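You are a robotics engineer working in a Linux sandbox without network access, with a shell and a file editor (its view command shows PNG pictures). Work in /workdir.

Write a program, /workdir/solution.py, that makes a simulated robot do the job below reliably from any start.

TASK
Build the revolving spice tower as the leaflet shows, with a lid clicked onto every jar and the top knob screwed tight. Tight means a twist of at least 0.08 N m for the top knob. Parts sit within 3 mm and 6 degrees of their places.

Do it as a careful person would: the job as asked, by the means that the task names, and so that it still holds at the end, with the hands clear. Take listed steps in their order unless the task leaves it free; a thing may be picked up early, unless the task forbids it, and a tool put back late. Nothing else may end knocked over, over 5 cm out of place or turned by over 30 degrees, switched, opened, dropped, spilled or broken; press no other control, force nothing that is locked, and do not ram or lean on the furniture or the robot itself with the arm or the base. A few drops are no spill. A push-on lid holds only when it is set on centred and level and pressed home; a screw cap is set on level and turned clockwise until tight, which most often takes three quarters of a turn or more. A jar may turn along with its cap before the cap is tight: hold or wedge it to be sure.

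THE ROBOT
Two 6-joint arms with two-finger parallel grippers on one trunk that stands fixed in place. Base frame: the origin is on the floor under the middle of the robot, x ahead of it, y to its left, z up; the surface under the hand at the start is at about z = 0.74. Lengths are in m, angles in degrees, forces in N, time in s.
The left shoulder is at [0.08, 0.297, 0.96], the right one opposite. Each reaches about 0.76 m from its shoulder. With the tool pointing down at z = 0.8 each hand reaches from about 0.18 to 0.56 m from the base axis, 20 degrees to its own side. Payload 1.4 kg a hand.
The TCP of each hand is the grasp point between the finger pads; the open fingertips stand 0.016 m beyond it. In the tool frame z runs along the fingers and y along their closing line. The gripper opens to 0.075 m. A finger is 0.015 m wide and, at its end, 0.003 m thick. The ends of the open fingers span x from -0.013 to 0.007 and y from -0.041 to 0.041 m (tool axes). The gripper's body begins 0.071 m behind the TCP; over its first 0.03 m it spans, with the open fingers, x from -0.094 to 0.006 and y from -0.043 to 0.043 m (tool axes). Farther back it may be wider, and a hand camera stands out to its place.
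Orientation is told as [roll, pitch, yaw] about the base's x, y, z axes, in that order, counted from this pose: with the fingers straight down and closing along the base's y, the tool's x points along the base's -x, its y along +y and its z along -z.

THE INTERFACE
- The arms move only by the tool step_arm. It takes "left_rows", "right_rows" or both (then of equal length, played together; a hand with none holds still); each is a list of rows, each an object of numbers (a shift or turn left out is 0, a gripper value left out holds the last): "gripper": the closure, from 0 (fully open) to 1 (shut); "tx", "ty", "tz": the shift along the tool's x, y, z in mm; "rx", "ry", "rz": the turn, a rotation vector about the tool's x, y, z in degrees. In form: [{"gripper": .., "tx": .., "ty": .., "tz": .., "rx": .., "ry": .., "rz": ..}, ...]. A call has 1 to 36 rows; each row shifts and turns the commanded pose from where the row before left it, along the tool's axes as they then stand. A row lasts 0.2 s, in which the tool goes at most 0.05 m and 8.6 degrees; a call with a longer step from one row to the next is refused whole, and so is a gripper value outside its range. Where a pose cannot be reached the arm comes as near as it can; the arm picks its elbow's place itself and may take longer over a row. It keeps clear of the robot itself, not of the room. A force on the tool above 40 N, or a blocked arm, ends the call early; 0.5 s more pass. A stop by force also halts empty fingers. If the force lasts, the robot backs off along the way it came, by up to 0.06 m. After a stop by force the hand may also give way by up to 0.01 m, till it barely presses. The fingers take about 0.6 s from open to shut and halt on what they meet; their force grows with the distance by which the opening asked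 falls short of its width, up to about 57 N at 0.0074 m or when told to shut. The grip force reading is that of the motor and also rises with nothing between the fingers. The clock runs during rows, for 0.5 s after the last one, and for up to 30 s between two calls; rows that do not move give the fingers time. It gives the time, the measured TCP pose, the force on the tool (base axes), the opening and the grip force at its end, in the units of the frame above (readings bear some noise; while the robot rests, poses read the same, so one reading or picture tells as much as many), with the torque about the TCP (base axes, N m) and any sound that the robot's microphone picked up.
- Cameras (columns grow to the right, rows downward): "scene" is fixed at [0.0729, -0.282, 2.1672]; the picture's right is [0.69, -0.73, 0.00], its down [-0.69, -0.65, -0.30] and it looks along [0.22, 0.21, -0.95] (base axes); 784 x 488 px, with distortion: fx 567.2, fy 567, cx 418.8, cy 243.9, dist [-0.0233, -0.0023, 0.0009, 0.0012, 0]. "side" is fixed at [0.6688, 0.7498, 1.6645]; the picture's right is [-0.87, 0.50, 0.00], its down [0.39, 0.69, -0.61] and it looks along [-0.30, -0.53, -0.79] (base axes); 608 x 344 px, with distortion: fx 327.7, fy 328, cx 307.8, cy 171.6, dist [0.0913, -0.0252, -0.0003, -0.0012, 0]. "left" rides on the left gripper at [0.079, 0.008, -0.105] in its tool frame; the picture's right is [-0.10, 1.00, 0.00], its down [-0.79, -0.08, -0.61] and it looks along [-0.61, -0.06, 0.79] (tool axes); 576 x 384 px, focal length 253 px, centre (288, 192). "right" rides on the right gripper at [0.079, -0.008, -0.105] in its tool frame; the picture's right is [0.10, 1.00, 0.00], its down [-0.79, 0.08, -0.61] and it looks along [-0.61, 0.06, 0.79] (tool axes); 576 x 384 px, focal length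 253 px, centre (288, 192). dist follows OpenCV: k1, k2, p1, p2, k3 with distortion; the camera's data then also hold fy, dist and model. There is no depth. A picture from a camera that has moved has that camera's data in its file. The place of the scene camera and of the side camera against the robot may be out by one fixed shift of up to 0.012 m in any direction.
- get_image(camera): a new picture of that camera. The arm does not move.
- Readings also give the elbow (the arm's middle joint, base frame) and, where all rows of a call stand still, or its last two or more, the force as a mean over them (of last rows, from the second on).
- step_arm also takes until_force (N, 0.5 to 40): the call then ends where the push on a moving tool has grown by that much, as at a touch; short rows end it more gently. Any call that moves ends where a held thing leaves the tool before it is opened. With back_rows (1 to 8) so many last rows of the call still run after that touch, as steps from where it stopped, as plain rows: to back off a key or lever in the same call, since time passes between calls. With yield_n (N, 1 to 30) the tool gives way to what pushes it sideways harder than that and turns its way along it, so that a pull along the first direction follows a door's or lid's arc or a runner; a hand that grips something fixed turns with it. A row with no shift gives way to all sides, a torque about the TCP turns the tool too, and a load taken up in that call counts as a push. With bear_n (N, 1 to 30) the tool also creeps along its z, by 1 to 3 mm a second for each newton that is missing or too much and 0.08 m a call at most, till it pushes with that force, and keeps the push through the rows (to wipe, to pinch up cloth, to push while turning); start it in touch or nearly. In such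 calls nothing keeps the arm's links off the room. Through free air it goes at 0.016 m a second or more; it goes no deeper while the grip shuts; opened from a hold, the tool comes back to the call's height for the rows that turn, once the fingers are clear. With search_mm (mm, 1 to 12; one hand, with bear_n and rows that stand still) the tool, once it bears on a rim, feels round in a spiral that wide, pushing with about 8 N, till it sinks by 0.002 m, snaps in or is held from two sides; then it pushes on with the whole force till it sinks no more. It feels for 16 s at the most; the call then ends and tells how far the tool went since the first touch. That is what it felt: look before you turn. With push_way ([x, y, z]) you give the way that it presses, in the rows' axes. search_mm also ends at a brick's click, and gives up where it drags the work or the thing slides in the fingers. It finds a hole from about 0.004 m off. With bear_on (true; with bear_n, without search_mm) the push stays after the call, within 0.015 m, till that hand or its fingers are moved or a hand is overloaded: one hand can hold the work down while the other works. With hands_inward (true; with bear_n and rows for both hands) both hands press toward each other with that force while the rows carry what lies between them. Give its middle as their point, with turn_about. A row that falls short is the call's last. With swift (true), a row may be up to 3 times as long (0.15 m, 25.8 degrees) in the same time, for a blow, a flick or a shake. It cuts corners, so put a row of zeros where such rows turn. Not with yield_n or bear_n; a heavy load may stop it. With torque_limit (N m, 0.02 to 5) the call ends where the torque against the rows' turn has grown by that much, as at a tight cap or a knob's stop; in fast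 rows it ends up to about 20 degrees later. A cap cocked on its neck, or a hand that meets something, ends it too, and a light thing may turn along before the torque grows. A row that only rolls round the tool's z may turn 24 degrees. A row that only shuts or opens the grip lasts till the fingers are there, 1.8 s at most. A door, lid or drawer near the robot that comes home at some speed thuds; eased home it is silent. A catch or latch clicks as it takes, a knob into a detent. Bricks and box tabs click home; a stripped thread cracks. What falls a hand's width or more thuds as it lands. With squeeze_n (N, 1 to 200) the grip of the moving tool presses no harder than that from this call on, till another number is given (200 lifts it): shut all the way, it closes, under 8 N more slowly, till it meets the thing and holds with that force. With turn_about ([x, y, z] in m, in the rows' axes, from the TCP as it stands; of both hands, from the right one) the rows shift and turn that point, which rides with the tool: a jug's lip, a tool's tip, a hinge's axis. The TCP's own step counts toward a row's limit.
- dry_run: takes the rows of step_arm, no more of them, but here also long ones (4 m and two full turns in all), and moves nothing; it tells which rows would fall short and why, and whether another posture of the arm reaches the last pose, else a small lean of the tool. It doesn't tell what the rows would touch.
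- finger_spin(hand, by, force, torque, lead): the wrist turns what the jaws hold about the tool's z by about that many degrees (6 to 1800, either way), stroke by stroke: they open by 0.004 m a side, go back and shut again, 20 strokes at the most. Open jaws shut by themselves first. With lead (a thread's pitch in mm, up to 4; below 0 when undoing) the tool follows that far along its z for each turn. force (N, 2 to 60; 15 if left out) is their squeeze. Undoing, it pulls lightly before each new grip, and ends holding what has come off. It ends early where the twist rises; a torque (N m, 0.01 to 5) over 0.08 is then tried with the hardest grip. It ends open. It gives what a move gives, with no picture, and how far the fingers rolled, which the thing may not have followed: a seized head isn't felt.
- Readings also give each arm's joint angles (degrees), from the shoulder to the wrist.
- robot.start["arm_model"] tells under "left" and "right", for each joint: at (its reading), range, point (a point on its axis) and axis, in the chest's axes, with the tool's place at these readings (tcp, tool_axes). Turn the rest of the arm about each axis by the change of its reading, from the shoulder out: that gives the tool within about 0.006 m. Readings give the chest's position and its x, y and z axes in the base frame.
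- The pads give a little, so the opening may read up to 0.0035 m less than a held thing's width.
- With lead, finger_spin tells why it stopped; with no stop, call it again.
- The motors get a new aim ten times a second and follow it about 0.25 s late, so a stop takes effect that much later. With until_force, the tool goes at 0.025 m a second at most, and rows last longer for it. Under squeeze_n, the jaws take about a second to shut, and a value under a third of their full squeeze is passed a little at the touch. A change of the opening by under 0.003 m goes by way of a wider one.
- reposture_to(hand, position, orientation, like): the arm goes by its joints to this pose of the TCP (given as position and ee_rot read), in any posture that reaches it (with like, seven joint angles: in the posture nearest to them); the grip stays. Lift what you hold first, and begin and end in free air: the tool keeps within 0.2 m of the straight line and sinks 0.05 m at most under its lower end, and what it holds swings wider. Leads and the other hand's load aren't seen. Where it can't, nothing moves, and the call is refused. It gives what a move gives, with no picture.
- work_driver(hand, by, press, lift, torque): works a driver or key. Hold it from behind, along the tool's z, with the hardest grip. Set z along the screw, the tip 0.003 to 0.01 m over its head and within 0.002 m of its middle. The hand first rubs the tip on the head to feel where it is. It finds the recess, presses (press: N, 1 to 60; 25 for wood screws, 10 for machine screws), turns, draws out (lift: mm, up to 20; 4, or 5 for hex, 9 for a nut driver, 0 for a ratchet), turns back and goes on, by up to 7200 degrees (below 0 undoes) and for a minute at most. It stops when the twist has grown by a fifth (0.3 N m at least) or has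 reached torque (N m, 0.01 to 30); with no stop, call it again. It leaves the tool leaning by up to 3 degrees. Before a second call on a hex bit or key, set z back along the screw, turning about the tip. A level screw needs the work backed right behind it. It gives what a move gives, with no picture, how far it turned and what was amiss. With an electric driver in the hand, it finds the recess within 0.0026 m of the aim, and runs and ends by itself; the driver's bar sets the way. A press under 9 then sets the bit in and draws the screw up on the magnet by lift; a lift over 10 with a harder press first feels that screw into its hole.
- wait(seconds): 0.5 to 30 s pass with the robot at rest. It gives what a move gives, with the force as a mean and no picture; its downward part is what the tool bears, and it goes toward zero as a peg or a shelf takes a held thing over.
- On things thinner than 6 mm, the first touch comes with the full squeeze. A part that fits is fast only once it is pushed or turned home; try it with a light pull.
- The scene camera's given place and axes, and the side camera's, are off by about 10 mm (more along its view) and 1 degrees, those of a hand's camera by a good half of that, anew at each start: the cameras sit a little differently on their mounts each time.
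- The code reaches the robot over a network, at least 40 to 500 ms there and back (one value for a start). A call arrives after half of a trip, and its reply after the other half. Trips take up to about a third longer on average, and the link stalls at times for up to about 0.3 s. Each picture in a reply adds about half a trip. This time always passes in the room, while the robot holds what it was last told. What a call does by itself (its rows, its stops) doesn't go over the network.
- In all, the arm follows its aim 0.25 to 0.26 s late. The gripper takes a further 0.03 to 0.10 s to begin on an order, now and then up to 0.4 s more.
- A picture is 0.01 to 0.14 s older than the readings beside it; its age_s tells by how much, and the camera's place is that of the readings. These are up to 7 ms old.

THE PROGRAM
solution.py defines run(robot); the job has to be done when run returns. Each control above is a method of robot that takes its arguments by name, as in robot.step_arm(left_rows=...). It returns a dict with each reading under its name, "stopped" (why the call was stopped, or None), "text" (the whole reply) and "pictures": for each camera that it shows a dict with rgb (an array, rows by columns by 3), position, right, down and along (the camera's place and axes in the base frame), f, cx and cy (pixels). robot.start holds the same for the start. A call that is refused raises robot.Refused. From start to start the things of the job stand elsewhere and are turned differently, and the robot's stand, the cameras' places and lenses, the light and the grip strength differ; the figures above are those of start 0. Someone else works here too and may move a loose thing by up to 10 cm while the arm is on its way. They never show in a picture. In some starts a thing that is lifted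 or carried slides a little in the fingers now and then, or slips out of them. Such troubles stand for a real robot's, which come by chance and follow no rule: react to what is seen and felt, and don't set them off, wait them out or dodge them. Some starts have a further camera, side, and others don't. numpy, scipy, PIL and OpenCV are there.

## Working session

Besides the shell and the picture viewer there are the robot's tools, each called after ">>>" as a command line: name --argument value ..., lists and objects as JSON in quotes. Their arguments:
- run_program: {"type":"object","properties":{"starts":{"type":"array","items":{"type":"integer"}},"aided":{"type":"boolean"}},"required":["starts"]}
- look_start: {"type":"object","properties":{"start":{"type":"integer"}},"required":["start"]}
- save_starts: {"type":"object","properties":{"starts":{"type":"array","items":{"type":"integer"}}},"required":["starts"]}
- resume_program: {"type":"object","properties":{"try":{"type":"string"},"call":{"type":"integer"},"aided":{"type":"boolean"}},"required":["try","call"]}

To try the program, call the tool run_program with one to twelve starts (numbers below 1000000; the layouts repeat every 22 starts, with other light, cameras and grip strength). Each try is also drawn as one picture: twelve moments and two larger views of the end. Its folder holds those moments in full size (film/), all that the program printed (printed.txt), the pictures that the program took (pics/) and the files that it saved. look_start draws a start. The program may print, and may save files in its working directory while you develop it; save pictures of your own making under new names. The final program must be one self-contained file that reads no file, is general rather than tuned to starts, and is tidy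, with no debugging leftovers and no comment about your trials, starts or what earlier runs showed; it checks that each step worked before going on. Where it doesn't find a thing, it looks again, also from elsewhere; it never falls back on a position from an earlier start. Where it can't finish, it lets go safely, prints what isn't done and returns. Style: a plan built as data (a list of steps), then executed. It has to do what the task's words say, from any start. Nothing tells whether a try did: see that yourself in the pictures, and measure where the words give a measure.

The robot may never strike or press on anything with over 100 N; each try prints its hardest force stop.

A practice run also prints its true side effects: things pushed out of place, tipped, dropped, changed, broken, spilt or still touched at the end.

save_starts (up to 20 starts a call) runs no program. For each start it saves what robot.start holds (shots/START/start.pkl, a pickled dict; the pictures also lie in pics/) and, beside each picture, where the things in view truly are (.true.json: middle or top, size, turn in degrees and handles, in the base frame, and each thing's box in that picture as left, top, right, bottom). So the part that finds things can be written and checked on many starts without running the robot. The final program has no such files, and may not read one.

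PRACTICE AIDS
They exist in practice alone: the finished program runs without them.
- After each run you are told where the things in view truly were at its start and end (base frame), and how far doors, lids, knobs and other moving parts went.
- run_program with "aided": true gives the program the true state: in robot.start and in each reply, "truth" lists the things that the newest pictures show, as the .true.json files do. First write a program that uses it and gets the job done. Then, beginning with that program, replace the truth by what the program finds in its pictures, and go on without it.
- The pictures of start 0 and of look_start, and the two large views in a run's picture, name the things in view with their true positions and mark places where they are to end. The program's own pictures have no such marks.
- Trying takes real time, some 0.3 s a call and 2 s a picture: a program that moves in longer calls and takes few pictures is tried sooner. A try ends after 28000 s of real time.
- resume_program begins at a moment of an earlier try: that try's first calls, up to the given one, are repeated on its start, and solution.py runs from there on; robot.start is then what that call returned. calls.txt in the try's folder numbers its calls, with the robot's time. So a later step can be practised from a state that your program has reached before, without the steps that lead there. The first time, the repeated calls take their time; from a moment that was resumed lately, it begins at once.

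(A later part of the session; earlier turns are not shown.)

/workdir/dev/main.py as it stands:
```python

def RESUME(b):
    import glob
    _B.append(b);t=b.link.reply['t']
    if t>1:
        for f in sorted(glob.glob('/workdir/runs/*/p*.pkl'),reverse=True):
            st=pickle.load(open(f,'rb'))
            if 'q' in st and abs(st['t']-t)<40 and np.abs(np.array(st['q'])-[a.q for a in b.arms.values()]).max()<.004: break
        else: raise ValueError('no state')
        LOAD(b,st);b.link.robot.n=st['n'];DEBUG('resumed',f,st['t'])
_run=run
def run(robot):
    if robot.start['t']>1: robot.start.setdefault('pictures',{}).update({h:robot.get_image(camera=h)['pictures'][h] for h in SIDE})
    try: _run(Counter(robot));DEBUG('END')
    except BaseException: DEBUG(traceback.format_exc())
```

```bash
cd /workdir && ls && wc -l src/*.py dev/*.py && cat dev/mk.sh && cat src/job.py
```

```text
dev
old
pics
runs
shots
solution.py
src
start0
   247 src/arm.py
   199 src/bench.py
   100 src/calibration.py
   255 src/finder.py
   175 src/grasps.py
   174 src/handling.py
   311 src/job.py
   173 src/kin.py
    81 src/shapes.py
   130 src/space.py
   250 src/survey.py
   153 src/tower.py
   192 src/vision.py
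   106 dev/ba0.py
    24 dev/ba1.py
    26 dev/body.py
    38 dev/col1.py
    49 dev/dbg.py
     8 dev/ed.py
    36 dev/exp1.py
    33 dev/exp2.py
    19 dev/exp3.py
    58 dev/exp4.py
    90 dev/exp5.py
    21 dev/exp6.py
    12 dev/f1.py
    20 dev/f2.py
    21 dev/f3.py
    46 dev/f4.py
     6 dev/f5.py
    23 dev/f6.py
    13 dev/f7.py
     7 dev/f8.py
    35 dev/fake.py
   108 dev/gripfit.py
    15 dev/h1.py
    12 dev/id1.py
    11 dev/k1.py
    33 dev/km.py
    28 dev/km2.py
    13 dev/lib.py
    15 dev/main.py
    29 dev/s1.py
    54 dev/s2.py
    30 dev/s3.py
     6 dev/sn.py
     8 dev/st.py
    12 dev/summ.py
    11 dev/summ2.py
    10 dev/t1.py
    11 dev/t2.py
    10 dev/t3.py
    17 dev/t4.py
     8 dev/t5.py
    15 dev/tk.py
    30 dev/util.py
  3617 total
cd /workdir; cat src/{kin,shapes,vision,calibration,survey,finder,arm,space,grasps,bench,tower,handling,job}.py dev/dbg.py dev/main.py "$@" > solution.py

# ---------------------------------------------------------------- fitting parts together

HOOK_TILT, HOOK_AHEAD = math.radians(12), 0.006
TIGHT = 0.08


class Fitting:
    """A held part above its seat. Places are told from the seat: ahead of the hand, to its left, and up."""

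    def __init__(self, tower, arm, way):
        self.tower, self.bench, self.arm, self.part = tower, tower.bench, arm, arm.held
        self.seat, stop = berth(tower, arm, self.part, way, present_grasp(arm), False)
        self.reach, self.clear = stop.reach(), way[-1][0][2]
        if self.reach is None:
            put_aside(self.bench, arm)
            raise Trouble(f"the {self.part.shape.name} cannot be built in as it is held")
        self.frame = inverse(tower.foot.T) @ self.reach.place
        self.bench.go(arm, arm.joints(self.reach.above))
        self.bench.link.sounds.clear()
        self.look()

    def look(self):
        view = self.bench.see_held(self.arm)
        if np.linalg.norm(difference(present_grasp(self.arm)[0].T, self.reach.grasp.T) * (1, 1, 1, 0.06, 0.06, 0.06)) > 0.006:
            raise Trouble(f"the {self.part.shape.name} has slid in the fingers")
        if not self.tower.see(view) and not self.tower.confirmed:
            self.tower.find()
            raise Trouble("the tower did not show where it was")
        SNAP(view, [self.tower.foot, *self.tower.riders, self.part], "above " + self.part.shape.name)

    def tool(self, ahead=0.0, up=0.0, tilt=0.0, spin=0.0):
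        change = pose(rot_z(spin) @ rot_y(-tilt), (ahead, 0, up))
        return self.tower.foot.T @ self.frame @ change @ present_grasp(self.arm)[0].T

    @property
    def axes(self):
        return (self.tower.foot.T @ self.frame)[:3, :3]

    @property
    def point(self):
        return apply(self.arm.T, self.arm.hold[:3, 3])

    @property
    def place(self):
        return apply(inverse(self.tower.foot.T @ self.frame), self.point)

    def withdraw(self):
        self.arm.bear()
        self.arm.feel(self.arm.T, shifted(self.arm.T, UP * (self.clear - self.place[2])), 0.005)

    def attempts(self, *offsets):
        """How far ahead to aim at each attempt; between two of them the part is lifted and looked at."""
        for count, offset in enumerate(offsets):
            if count:
                self.withdraw()
                self.look()
            yield offset * MM
        raise Trouble(f"the {self.part.shape.name} does not go into its place")

    def hook(self, offset, depth, tilt):
        """Dips the tilted part's low edge behind the rim, draws it back till it catches and so centres, and
        rights it. Tells whether it has then sunk below the rim.
        """
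        arm, ahead = self.arm, HOOK_AHEAD + offset
        arm.glide(self.tool(ahead, depth + 0.022, tilt))
        slope = arm.rates(self.point)[2] @ arm.swinging(self.point, self.axes[:, 0])
        arm.descend(self.tool(ahead, depth + 0.001 + slope * HOOK_AHEAD, tilt), (0.004, 0.0025), arm.hold[:3, 3])
        log = [round(slope, 2), ((self.place - UP * depth) * 1e3).round(1)]
        for _ in range(2):
            arm.bear(arm.swinging(self.point, self.axes @ ((offset - 0.008, 0, 0) - self.place)), 5)
            log.append(((self.place - UP * depth) * 1e3).round(1))
            if self.place[0] < offset + 0.001:
                break
        if abs(self.place[0] - offset + 0.001) < 0.0045:
            righted = self.tool(self.place[0] / 2, depth - 0.006)
            arm.follow(arm.line(arm.T, righted, 0.002), arm.swinging(self.point, -0.005 * self.axes[:, 0]))
        DEBUG("hook", *log, "->", ((self.place - UP * depth) * 1e3).round(1))
        return self.bench.link.clicked or self.place[2] < depth - 0.0025 and np.linalg.norm(self.place[:2]) < 0.0045

    def finish(self):
        """Lets go, and looks that the part has stayed in its place."""
        part, others = self.part, self.bench.space(self.part).parts
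        let_go(self.reach)
        self.tower.add(part, self.seat)
        view = self.bench.look(self.arm)
        part.fast = part.shape in JARS and self.bench.link.clicked
        self.tower.see(view)
        probe = Part(part.shape, part.T)
        score = fit_pose(probe, [view], others, (0.001, 0.001, 0.005, 0.1, 0.1, FIRM), (6, 4, 3, 2.5))
        DEBUG("placed", part.shape.name, score, (difference(probe.T, part.T) * [1e3, 1e3, 1e3, 57.3, 57.3, 57.3]).round(1)[2:5])
        SNAP(view, [probe], "placed " + part.shape.name)


def insert(fitting):
    """Stands a jar in its pocket."""
    arm = fitting.arm
    for offset in fitting.attempts(0, 0, -2, 2, 0):
        if fitting.hook(offset, POCKET_DEPTH, HOOK_TILT):
            arm.feel(arm.T, shifted(arm.T, -UP * (fitting.place[2] + 0.001)), 0.0012, 0.0007)
            DEBUG("down", (fitting.place * 1e3).round(1))
            if fitting.place[2] < 0.005:
                return


def set_on(fitting):
    """Sets a lid on its jar and presses it down."""
    for offset in fitting.attempts(0, 0, -2, 2, 0):
        if fitting.hook(offset, LID_DEPTH, -HOOK_TILT):
            fitting.arm.press(fitting.point, (5, 10))
            return


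def press_home(tower, lid):
    """Presses with the fingertips on the middle of a lid that has not clicked yet."""
    point, link = lid.place + UP * lid.shape.height, tower.bench.link
    reach = touch(tower.bench, lid, point)
    reach.arm.press(point, (4, 10, 15, 20))
    lid.fast = link.clicked
    reach.arm.glide(reach.above)
    if not lid.fast:
        raise Trouble(f"the {lid.shape.name} has not clicked")


def thread(fitting):
    """Slips a part over the rod and slides it down to its seat."""
    arm, seat = fitting.arm, fitting.seat[2, 3]
    top, step = ROD_TOP - seat, ROD_SHOULDER - seat
    for offset in fitting.attempts(0, -3, 3, -6, 6):
        arm.descend(fitting.tool(offset, top + 0.004), (0.002, 0.003), arm.hold[:3, 3])
        arm.feel(fitting.tool(offset, top + 0.004), fitting.tool(offset, step + 0.002), 0.003)
        log = [((fitting.place - UP * step) * 1e3).round(1)]
        for sway in (0.001, 0.0013, 0.0016, 0.002):
            ahead, left, up = fitting.place
            if not step - 0.009 < up < top - 0.002 or math.hypot(ahead - offset, left) > 0.0045:
                break
            arm.feel(fitting.tool(offset, up), fitting.tool(offset, up - 0.01), 0.0008, sway)
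            log.append(((fitting.place - UP * step) * 1e3).round(1))
        DEBUG("stud", *log)
        ahead, left, up = fitting.place
        if up < step - 0.006 and math.hypot(ahead - offset, left) < 0.0045:
            break
    arm.fingers(0, 5)
    with contextlib.suppress(Trouble):
        for _ in range(10):
            arm.feel(fitting.tool(ahead / 2, up), fitting.tool(ahead / 2, max(up - 0.04, -0.002)), 0.004, 0.0008)
            if (up := fitting.place[2]) < 0.003:
                break
    DEBUG("slid", _, (fitting.place * 1e3).round(1))


def start_thread(fitting):
    """Sets the knob on the stud, feels that the stud holds it from both sides, and gives it a first turn."""
    arm, top = fitting.arm, ROD_TOP - ROD_SHOULDER
    for offset in fitting.attempts(-1, -3, 1, -5, 3, -7, 5):
        arm.descend(fitting.tool(offset, top + 0.003), (0.0015, 0.003), arm.hold[:3, 3])
        for sink, sway in ((0.005, 0.001), (0.004, 0.0015), (0.004, 0.002)):
            up = fitting.place[2]
            arm.feel(fitting.tool(offset, up), fitting.tool(offset, up - sink), 0.0004, sway)
        sides = []
        for way in (1, -1):
            arm.bear(arm.swinging(fitting.point, way * 0.008 * fitting.axes[:, 1]), 4)
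            sides.append(fitting.place[1])
        arm.bear()
        DEBUG("knob", offset * 1e3, (fitting.place * 1e3).round(1), np.ptp(sides) * 1e3)
        if np.ptp(sides) < 0.003 and (up := fitting.place[2]) < top - 0.001:
            break
    turn = arm.line(fitting.tool(fitting.place[0], up), fitting.tool(fitting.place[0], up, spin=-FIRST_TURN), 0.005)
    arm.follow(turn, arm.pushing(fitting.point, -UP * 2))


def tighten(tower, knob):
    bench, link = tower.bench, tower.bench.link
    stops = [Stop(arm, bench.space(knob, tower.foot), knob.T, [grasp for grasp in grasps(KNOB) if grasp.cost < 1],
                  [(0, pose(rot_z(spin))) for spin in np.radians(np.linspace(half, -half, 5))] + [(UP * 0.04, pose(rot_z(-math.radians(half))))],
                  -half / 15 + 0.6 * (arm is not bench.out)) for arm in bench.arms.values() for half in (30, 45, 60)]
    reach = easiest(stops)
    arm = reach.arm
    sweep = np.linalg.norm(difference(reach.poses[0], reach.poses[-2])[3:])
    DEBUG("tighten", arm.hand, LEAN(reach.T), math.degrees(sweep))
    bench.go(arm, arm.joints(reach.above)); arm.fingers(reach.gap); tower.see(bench.look(arm))
    def path(a, c, up, step=4):
        T = shifted(reach.T, knob.place - reach.place[:3, 3] + UP * up)
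        return [arm.joints(turned(T, knob.place, -UP * x)) for x in np.linspace(a, c, 2 + int(abs(c - a) * 57.3 / step))]
    mz = lambda: link.reply[arm.hand + "_moment"][2]
    up, total, extra = .0062 - FIRST_TURN / 6283, 0, 0
    arm.glide(arm.calibration.tool(path(sweep, sweep, up)[0]))
    for k in range(45):
        up = max(.0062 - total / 6283, 0)
        arm.follow(path(sweep, 0, up, 7)); arm.fingers(0, 4 + 2 * extra); log = []
        cuts = np.linspace(0, sweep, 5 if total > 4.6 * 6.28 else 2)
        for a, c in zip(cuts, cuts[1:]):
            arm.follow(path(a, c, up), arm.pushing(knob.middle, -UP * 1.5)); log.append(mz())
        total += sweep; g = arm.gap
        arm.bear(); arm.fingers(reach.gap)
        DEBUG("turn", round(total / 6.283, 2), log, g * 1e3)
        if k % 4 == 0 or total > 5.3 * 6.28:
            v = bench.look(arm); T0 = tower.foot.T; tower.see(v, .02, 44); probe = Part(KNOB, shifted(knob.T, UP * up))
            sc = slide_to_match(probe, [v], [], np.outer(np.arange(-5, 8, .25) * MM, UP)); DEBUG("height", sc, (probe.place - knob.place)[2] * 1e3)
            if total > 5.3 * 6.28: TRUTH(bench, "foot")
            if abs(difference(tower.foot.T, T0)[5]) > .2: break
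        extra += total > 6.5 * 6.283
        if extra > 5: break
    for squeeze, gap, down in ((10, reach.gap, 0), (10, 0, 0), (20, 0, 0), (20, 0, 6), (10, reach.gap, 0)):
        arm.fingers(reach.gap); arm.glide(arm.calibration.tool(path(sweep / 2, 0, 0)[0])); arm.fingers(gap, squeeze); log = []
        for a in range(3):
            arm.follow(path(sweep / 2 + a * .06, sweep / 2 + a * .06 + .06, 0, 1), arm.pushing(knob.middle, -UP * down)); log.append(mz())
        arm.bear(); DEBUG("test", squeeze, gap, down, log); TRUTH(bench, "foot")
    arm.glide(shifted(arm.T, UP * .04)); knob.fast = True


FIRST_TURN = math.radians(25)


def over_rod(shape):
    return [(0, np.eye(4)), (UP * (ROD_TOP + 0.022 - ROD_SEATS[shape]), np.eye(4))]


def over_rim(depth, tilt):
    return [(0, np.eye(4)), (UP * depth, pose(rot_y(-tilt), (HOOK_AHEAD, 0, 0))), (UP * (depth + 0.035), pose(rot_y(-tilt)))]


# ---------------------------------------------------------------- the job

# A step builds in every part of one shape: fit brings a held part along its way to its seat, fasten makes it fast.
Step = collections.namedtuple("Step", "text shape way fit fasten", defaults=[None])

PLAN = [
    Step("slide the large carousel onto the rod", LARGE_CAROUSEL, over_rod(LARGE_CAROUSEL), thread),
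    Step("stand the large jars in it", LARGE_JAR, over_rim(POCKET_DEPTH, HOOK_TILT), insert),
    Step("click the red lids on", LARGE_LID, over_rim(LID_DEPTH, -HOOK_TILT), set_on, press_home),
    Step("slide the spacer tube onto the rod", SPACER, over_rod(SPACER), thread),
    Step("slide the small carousel onto the rod", SMALL_CAROUSEL, over_rod(SMALL_CAROUSEL), thread),
    Step("stand the small jars in it", SMALL_JAR, over_rim(POCKET_DEPTH, HOOK_TILT), insert),
    Step("click the yellow lids on", SMALL_LID, over_rim(LID_DEPTH, -HOOK_TILT), set_on, press_home),
    Step("screw the top knob tight", KNOB, [(0, pose(rot_z(-FIRST_TURN))), *over_rod(KNOB)], start_thread, tighten),
]
PATIENCE = 3


def done(tower, step):
    return sum(part.fast or not step.fasten for part in tower.built(step.shape)) == step.shape.count


def advance(tower, step):
    """Builds in one more part of a step, or makes one fast."""
    bench = tower.bench
    if not bench.parts:
        return bench.survey()
    if not tower.built(FOOT):
        return tower.found()
    SAVE(bench, "p%02d" % len(tower.built()) + "_" * os.path.exists("p%02d.pkl" % len(tower.built())))
    for part in tower.built(step.shape):
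        if step.fasten and not part.fast:
            return step.fasten(tower, part)
    fitting = Fitting(tower, bench.holder or fetch(tower, step.shape, step.way), step.way)
    try:
        step.fit(fitting)
    except Trouble:
        if not bench.link.clicked:
            fitting.withdraw()
            raise
    return fitting.finish()


def recover(bench, afresh):
    """Gives up a part that has left the fingers and, to begin afresh, puts down one that has not."""
    arm = bench.holder
    if arm and not holds(arm):
        arm.held.T = arm.T @ arm.hold
        lose(bench, arm)
    elif arm and afresh:
        put_aside(bench, arm)


def execute(tower, step):
    """Works at a step till it is done, or till too many attempts in a row have failed."""
    failures = 0
    while not done(tower, step):
        try:
            recover(tower.bench, failures % 3 == 2)
            advance(tower, step)
            failures = 0
        except Trouble as trouble:
            DEBUG("TROUBLE", trouble, [f.name for f in traceback.extract_tb(trouble.__traceback__)][2:])
            if (failures := failures + 1) > PATIENCE:
                raise


def stand_down(bench):
    """Puts down whatever is held and takes the hands clear of the work."""
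    for _ in range(3):
        with contextlib.suppress(Trouble):
            recover(bench, True)
            bench.park()
            return


def run(robot):
    bench = Bench(robot)
    tower = Tower(bench)
    RESUME(bench)
    try:
        for step in PLAN:
            execute(tower, step)
    except Trouble as trouble:
        print(f"Stopped, since {trouble}.")
    finally:
        stand_down(bench)
    left = [step.text for step in PLAN if not done(tower, step)]
    print("Not done: " + "; ".join(left) + "." if left else "The spice tower is built.")
```

```bash
cd /workdir && cat src/handling.py src/tower.py
```

```text
# ---------------------------------------------------------------- taking parts up and putting them down

WEIGHTS = {LARGE_CAROUSEL: 0.7, SMALL_CAROUSEL: 0.6, LARGE_JAR: 0.4, SMALL_JAR: 0.3}


def pick(bench, part, reach):
    """Takes a part up, after a look that it is still there."""
    arm, expected = reach.arm, part.T
    bench.go(arm, arm.joints(reach.above))
    arm.fingers(reach.gap)
    bench.see_loose(arm, part)
    T = part.T @ inverse(expected) @ reach.T
    arm.descend(T, (0.003, 0.002))
    if LEAN(T) > 56: SNAP(bench.look(arm), [part], 'far')
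    arm.hold = inverse(arm.T) @ part.T
    arm.hold[1, 3] = (inverse(T) @ part.T)[1, 3]
    arm.fingers(0)
    arm.held, arm.width = part, reach.grasp.width
    DEBUG("grip", arm.gap * 1e3, arm.width * 1e3)
    if not holds(arm):
        SNAP(bench.look(arm), [part], 'missed')
        arm.mishaps.append(T)
        arm.fingers(reach.gap)
        arm.glide(reach.above)
        lose(bench, arm)
        raise Trouble(f"the fingers missed the {part.shape.name}")
    arm.lag.carry(WEIGHTS.get(part.shape, 0.1))
    arm.glide(reach.above)
    bench.see_held(arm)


def holds(arm):
    return -0.0055 < arm.gap - arm.width < 0.004


def lose(bench, arm):
    bench.forget(arm.held)
    arm.held = None
    arm.lag.carry(0)


def let_go(reach):
    """Opens the fingers without a jerk and draws them off upward."""
    arm = reach.arm
    arm.lag.carry(0)
    arm.bear()
    arm.held.T, arm.held = arm.T @ arm.hold, None
    arm.fingers(reach.gap)
    arm.glide(shifted(arm.T, (reach.above - reach.T)[:3, 3]), 0.01)


def present_grasp(arm):
    return [Grasp(inverse(arm.hold), arm.width)]


def put_down(bench, reach):
    """Rests the held part on the bench."""
    arm, part = reach.arm, reach.arm.held
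    bench.go(arm, arm.joints(reach.above))
    bench.see_held(arm)
    T = reach.place @ present_grasp(arm)[0].T
    arm.descend(shifted(T, UP * 0.004), (0.005, 0.004))
    arm.feel(arm.T, shifted(T, -UP * 0.0015), 0.002)
    let_go(reach)
    shift = (part.middle - Part(part.shape, reach.place).middle) * (1, 1, 0)
    spin = upright(inverse(reach.place) @ part.T)[:3, :3]
    part.T = shifted(reach.place @ pose(spin), shift)
    bench.see_loose(arm, part)


def resting_poses(bench, part, lying):
    """Poses in which a part may wait on the bench: standing and, if asked, on its side."""
    spots, shape = bench.free_spots(part, 14), part.shape
    poses = [pose(None, spot) for spot in spots]
    if lying:
        turns = [rot_z(angle) @ rot_y(math.pi / 2) for angle in np.radians(np.arange(0, 360, 30))]
        poses += [pose(R, spot + UP * shape.radius - R[:, 2] * shape.height / 2) for spot in spots[:8] for R in turns]
    return poses


def put_aside(bench, arm):
    """Rests the held part wherever that is easiest."""
    part = arm.held
    for lying in (False, True):
        if reach := easiest([Stop(arm, bench.space(part), place, present_grasp(arm), straight_up(part.shape))
                             for place in resting_poses(bench, part, lying)]):
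            return put_down(bench, reach)
    raise Trouble(f"there is no place to put the {part.shape.name} down")


def berth(tower, arm, part, way, options, may_turn):
    """The seat on the tower that is next for a part, as the carousel will stand by then, and the stop there."""
    seat, turn = tower.nearest_seat(part.shape, arm)
    foot = tower.foot.T @ pose(rot_z(turn * may_turn))
    space = Space(tower.bench.site, [other for other in tower.bench.loose() if other is not part]
                  + [Part(other.shape, foot @ other.seat) for other in tower.built()])
    extra = 0 if part.shape in ROD_SEATS else 3 * SPIN_ANGLES ** 2 + 1.0 * bool(turn * may_turn)
    return seat, Stop(arm, space, foot @ seat, options, way, extra)


def plan_carries(tower, part, T, way, with_rests):
    bench, options = tower.bench, grasps(part.shape)
    space, up = bench.space(part), straight_up(part.shape)
    by_pocket = np.array([abs(grasp.T[0, 3]) > 0.03 for grasp in options])
    off_pocket = np.where(np.outer(by_pocket, np.abs(np.sin(2 * SPIN_ANGLES)) > 0.01), np.inf, 0)
    overhang = np.array([[apply(grasp.T, PAD)[2] - part.shape.height / 2] for grasp in options]) * math.hypot(*T[:2, 2])
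    places = resting_poses(bench, part, part.axis[2] < 0.7) if with_rests else []
    stops = [[Stop(arm, space, T, options, up, off_pocket + (overhang / 0.012) ** 2),
              *(Stop(arm, space, place, options, up, 1.0 - place[2, 2]) for place in places),
              berth(tower, arm, part, way, options, True)[1]] for arm in bench.arms.values()]
    return cheapest_carries(list(zip(*stops)))


def fetch(tower, shape, way):
    """Gets a part into a hand that can build it in, putting it down in between where one grasp will not do."""
    bench = tower.bench
    for _ in range(12):
        if bench.traces or not bench.loose(shape):
            bench.search()
        if not bench.loose(shape):
            raise Trouble(f"a {shape.name} is not to be seen")
        for part in bench.loose(shape):
            bench.site.settle(part)
        for with_rests in (False, True):
            plans = [(*plan, part, T) for part in bench.loose(shape) for T in part.readings()
                     if (plan := plan_carries(tower, part, T, way, with_rests))]
            if plans and min(plan[0] for plan in plans) < 7.5:
                break
        if not plans:
            draw_near(bench, bench.loose(shape)[0])
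            continue
        cost, carries, part, part.T = min(plans, key=lambda plan: plan[0] + 0.5 * (plan[1][0][0].arm is not bench.out))
        DEBUG("plan", shape.name, part.place, part.axis, cost, [(a.arm.hand, LEAN(a.grasp.T), LEAN(a.T), LEAN(b.T)) for a, b in carries])
        take, put = carries[0]
        if len(carries) > 1:
            pick(bench, part, take)
            put_down(bench, put)
        elif turn := tower.nearest_seat(shape, take.arm)[1]:
            tower.revolve(turn)
        else:
            pick(bench, part, take)
            return take.arm
    raise Trouble(f"no {shape.name} can be brought into a hand")


def touch(bench, part, point, stroke=np.zeros(3)):
    """Sets the shut fingertips on a point of a part's top, from where they are free to make a stroke."""
    way = [(shift, np.eye(4)) for shift in (0, stroke, stroke + UP * 0.03, UP * 0.03)]
    reach = easiest([Stop(arm, bench.space(part), pose(None, point), touches(), way, 0.6 * (arm is not bench.out))
                     for arm in bench.arms.values()])
    if reach is None:
        raise Trouble(f"the {part.shape.name} is out of reach")
    DEBUG("touch", part.shape.name, reach.arm.hand, np.degrees(reach.arm.joints(reach.T)).round())
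    bench.go(reach.arm, reach.arm.joints(reach.above))
    reach.arm.fingers(0)
    reach.arm.descend(shifted(reach.T, UP * 0.002), (0.003, 0.003))
    return reach


def draw_near(bench, part):
    """Drags a lid that lies too far off by its top, and then looks where it has got to."""
    inward = unit(min((shoulder(hand) - part.place for hand in SIDE), key=np.linalg.norm) * (1, 1, 0))
    point = part.place + part.axis * part.shape.height + inward * part.shape.radius / 3
    reach = touch(bench, part, point, inward * 0.04)
    arm = reach.arm
    press = arm.pushing(point, -UP * 3)
    bench.forget(part)
    arm.bear(press, 3)
    SNAP(bench.look(arm), [part], "drag")
    arm.follow(arm.line(reach.T, reach.poses[1], 0.003), press)
    SNAP(bench.look(arm), [part], "drag")
    arm.bear()
    arm.glide(reach.poses[2])

# ---------------------------------------------------------------- the tower

POCKET_FLOOR, POCKET_DEPTH, LID_DEPTH = 0.004, 0.011, 0.0075
ROD_SHOULDER, ROD_TOP = 0.168, 0.178
ROD_SEATS = {LARGE_CAROUSEL: 0.018, SPACER: 0.048, SMALL_CAROUSEL: 0.103, KNOB: ROD_SHOULDER}
SWEEP_LOSS = math.radians(12)
JARS = {LARGE_LID: LARGE_JAR, SMALL_LID: SMALL_JAR}


class Tower:
    """What is built so far, taken as one body that turns with its top carousel."""

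    def __init__(self, bench):
        self.bench, self.confirmed = bench, False

    def built(self, *shapes):
        return [part for part in self.bench.parts if part.seat is not None and (not shapes or part.shape in shapes)]

    @property
    def foot(self):
        return self.built(FOOT)[0]

    @property
    def tier(self):
        return max(self.built(FOOT, LARGE_CAROUSEL, SMALL_CAROUSEL), key=lambda part: part.seat[2, 3])

    @property
    def riders(self):
        """The jars and lids of the top carousel."""
        floor = self.tier.seat[2, 3]
        return [part for part in self.built(*JARS, *JARS.values()) if part.seat[2, 3] > floor]

    def found(self):
        """Takes the foot, where it stands, for the tower's first part."""
        if self.bench.missing():
            self.bench.search()
        if not self.bench.loose(FOOT):
            raise Trouble("the foot is not to be seen")
        self.bench.loose(FOOT)[0].seat = np.eye(4)

    def stand(self, T):
        for part in self.built():
            part.T = T @ part.seat

    def add(self, part, seat):
        """Books a part as built in; a carousel keeps the turn that it has."""
        spin = upright(inverse(self.foot.T) @ part.T)[:3, :3] if len(part.shape.pockets) else seat[:3, :3]
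        part.seat = pose(spin, seat[:3, 3])
        self.stand(self.foot.T)
        self.confirmed = False

    def free_seats(self, shape):
        """The poses on the foot where such a part is still wanted; off the rod, x points to the rod."""
        if shape in ROD_SEATS:
            return [pose(None, UP * ROD_SEATS[shape])]
        if shape in JARS:
            seats = [shifted(jar.seat, UP * (jar.shape.height - LID_DEPTH)) for jar in self.built(JARS[shape])]
        else:
            seats = [self.tier.seat @ pose(rot_z(math.atan2(-y, -x)), (x, y, POCKET_FLOOR))
                     for x, y in self.tier.shape.pockets[:, :2]]
        return [seat for seat in seats if all(np.abs(seat - part.seat)[:3, 3].max() > 0.01 for part in self.built(shape))]

    def angle(self, place, arm):
        """The angle about the rod from where an arm's shoulder is to a place."""
        x, y, _ = place - self.foot.place
        return wrapped(math.atan2(-y, -x) - bearing(arm.hand, self.foot.place))

    def nearest_seat(self, shape, arm):
        """The free seat that faces an arm most, and the turn of the carousel that it still needs, if any."""
        turn, seat = min(((-self.angle(apply(self.foot.T, seat[:3, 3]), arm), seat) for seat in self.free_seats(shape)),
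                         key=lambda option: abs(option[0]))
        return seat, turn if self.riders and shape not in ROD_SEATS and abs(turn) > math.radians(20) else 0.0

    def likeness(self, view, parts, shifts=np.zeros((1, 3))):
        weights = [math.sqrt(len(open_edges(view, part, self.bench.parts)[0])) + 1e-6 for part in parts]
        return np.average([match(part, [view], self.bench.parts, shifts) for part in parts], 0, weights)

    def see(self, view, span=0.009, swing=12):
        """Corrects the tower's place and turn by a view, if that shows it plainly, and tells whether it does.

        It is sought within span metres and swing degrees; the bare rod tells only how far aside it stands.
        """
        foot, before, others = self.foot, self.foot.T, self.bench.parts
        borne = [part for part in (self.tier, *self.riders) if part is not foot]
        broad = sum((np.hypot(*(apply(part.seat, open_edges(view, part, others)[0])[:, :2].T)) > 0.02).sum()
                    for part in (foot, *borne)) > 60
        turning = broad and bool(borne)
        axes = rot_z(math.atan2(*(foot.place - view.eye)[1::-1]))
        shifts = np.unique(level_shifts(span, max(0.0015, span / 40)) * (broad, 1, 1), axis=0) @ axes.T
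        level = pose(upright(foot.T)[:3, :3], (*self.tier.place[:2], self.bench.site.ground(foot.place)))
        guesses = []
        for turn in np.radians(np.arange(-swing, swing + 1, 4) if turning else [0]):
            self.stand(level @ pose(rot_z(turn)))
            scores = self.likeness(view, [foot, *borne], shifts) - 0.03 * np.linalg.norm(shifts, axis=1) / span
            guesses.append((scores.max() - 0.05 * abs(turn), shifted(foot.T, shifts[scores.argmax()])))
        self.stand(max(guesses, key=lambda guess: guess[0])[1])
        slack = (0.003, 0.003, 0.001, 0.003, 0.003, 0.1 if turning else FIRM) if broad else (FIRM, 0.003, 0.001, FIRM, FIRM, FIRM)
        fit_pose(foot, [view], others, slack, (5, 4, 3, 2.5), pose(axes, self.tier.place), borne)
        self.stand(foot.T)
        score = self.likeness(view, [foot, *borne])[0]
        DEBUG("tower" if broad else "rod", score, (difference(foot.T, before).reshape(2, 3) @ axes * [[1e3], [57.3]]).ravel().round(1)[[0, 1, 2, 5]])
        if score < .45: SNAP(view, [foot, *borne], "tower")
        if score < FAINT:
            self.stand(before)
        return score >= FAINT

    def find(self):
        """Looks for the tower from overhead, with the arms out of the way."""
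        self.bench.park()
        view = self.bench.look_down()
        self.see(view, 0.12, 0)
        self.see(view, swing=44)
        self.confirmed = True

    def sweeps(self, arm, turn):
        """Ways for the shut fingertips to push the carousel round by a jar: tool poses, from above to above."""
        way, middle = math.copysign(1, turn), self.foot.place
        facing = bearing(arm.hand, middle)
        for jar in (part for part in self.riders if part.shape not in JARS):
            out = np.linalg.norm(jar.seat[:2, 3])
            tip, apart = out + 0.009, jar.shape.radius + 0.006
            touching = math.acos((tip ** 2 + out ** 2 - apart ** 2) / (2 * tip * out))
            angles = self.angle(jar.place, arm) + np.linspace(-way * math.pi / 4, turn + way * (SWEEP_LOSS - touching), 6 + int(abs(turn) / 0.12))
            height = jar.place[2] + jar.shape.height - 0.02 - middle[2]
            for lean, share in grid(np.radians(np.arange(25, 56, 5)), (0.4, 0.6, 0.8)):
                if np.abs(angles).max() * (1 - share) < 0.65:
                    poses = [tool_pose(middle + rot_z(facing + angle) @ (-tip, 0, height), facing + share * angle, lean)
                             @ pose(None, (0, 0, -0.016)) for angle in angles]
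                    yield np.array([shifted(poses[0], UP * 0.05), *poses, shifted(poses[-2], UP * 0.05)])

    def revolve(self, turn):
        """Pushes the top carousel round by this angle, or by as much of it as one sweep can."""
        bench = self.bench
        for limit in np.radians([110, 60, 35]):
            swing = float(np.clip(turn, -limit, limit))
            options = [(strain(arm, poses).max() + 0.6 * (arm is not bench.out), arm, poses)
                       for arm in bench.arms.values() for poses in self.sweeps(arm, swing)]
            for cost, arm, poses in sorted((o for o in options if np.isfinite(o[0])), key=lambda option: option[0]):
                balls, path = hand_balls(arm.hand, 0), [arm.joints(T) for T in poses]
                if (min(bench.space().clearance(arm, q, balls) for q in path[:2]) > 0.004
                        and min(bench.space(*self.riders).clearance(arm, q, balls) for q in path) > 0.008):
                    DEBUG("revolve", arm.hand, math.degrees(swing), cost)
                    bench.go(arm, path[0])
                    arm.fingers(0)
                    arm.glide(poses[1])
                    arm.follow(path[2:-1] + path[-3:-2])
                    self.stand(self.foot.T @ pose(rot_z(swing)))
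                    arm.glide(poses[-1])
                    arm.fingers(FULL_GAP)
                    self.see(bench.look(arm), swing=32)
                    return
        raise Trouble("no arm can turn the carousel")
```

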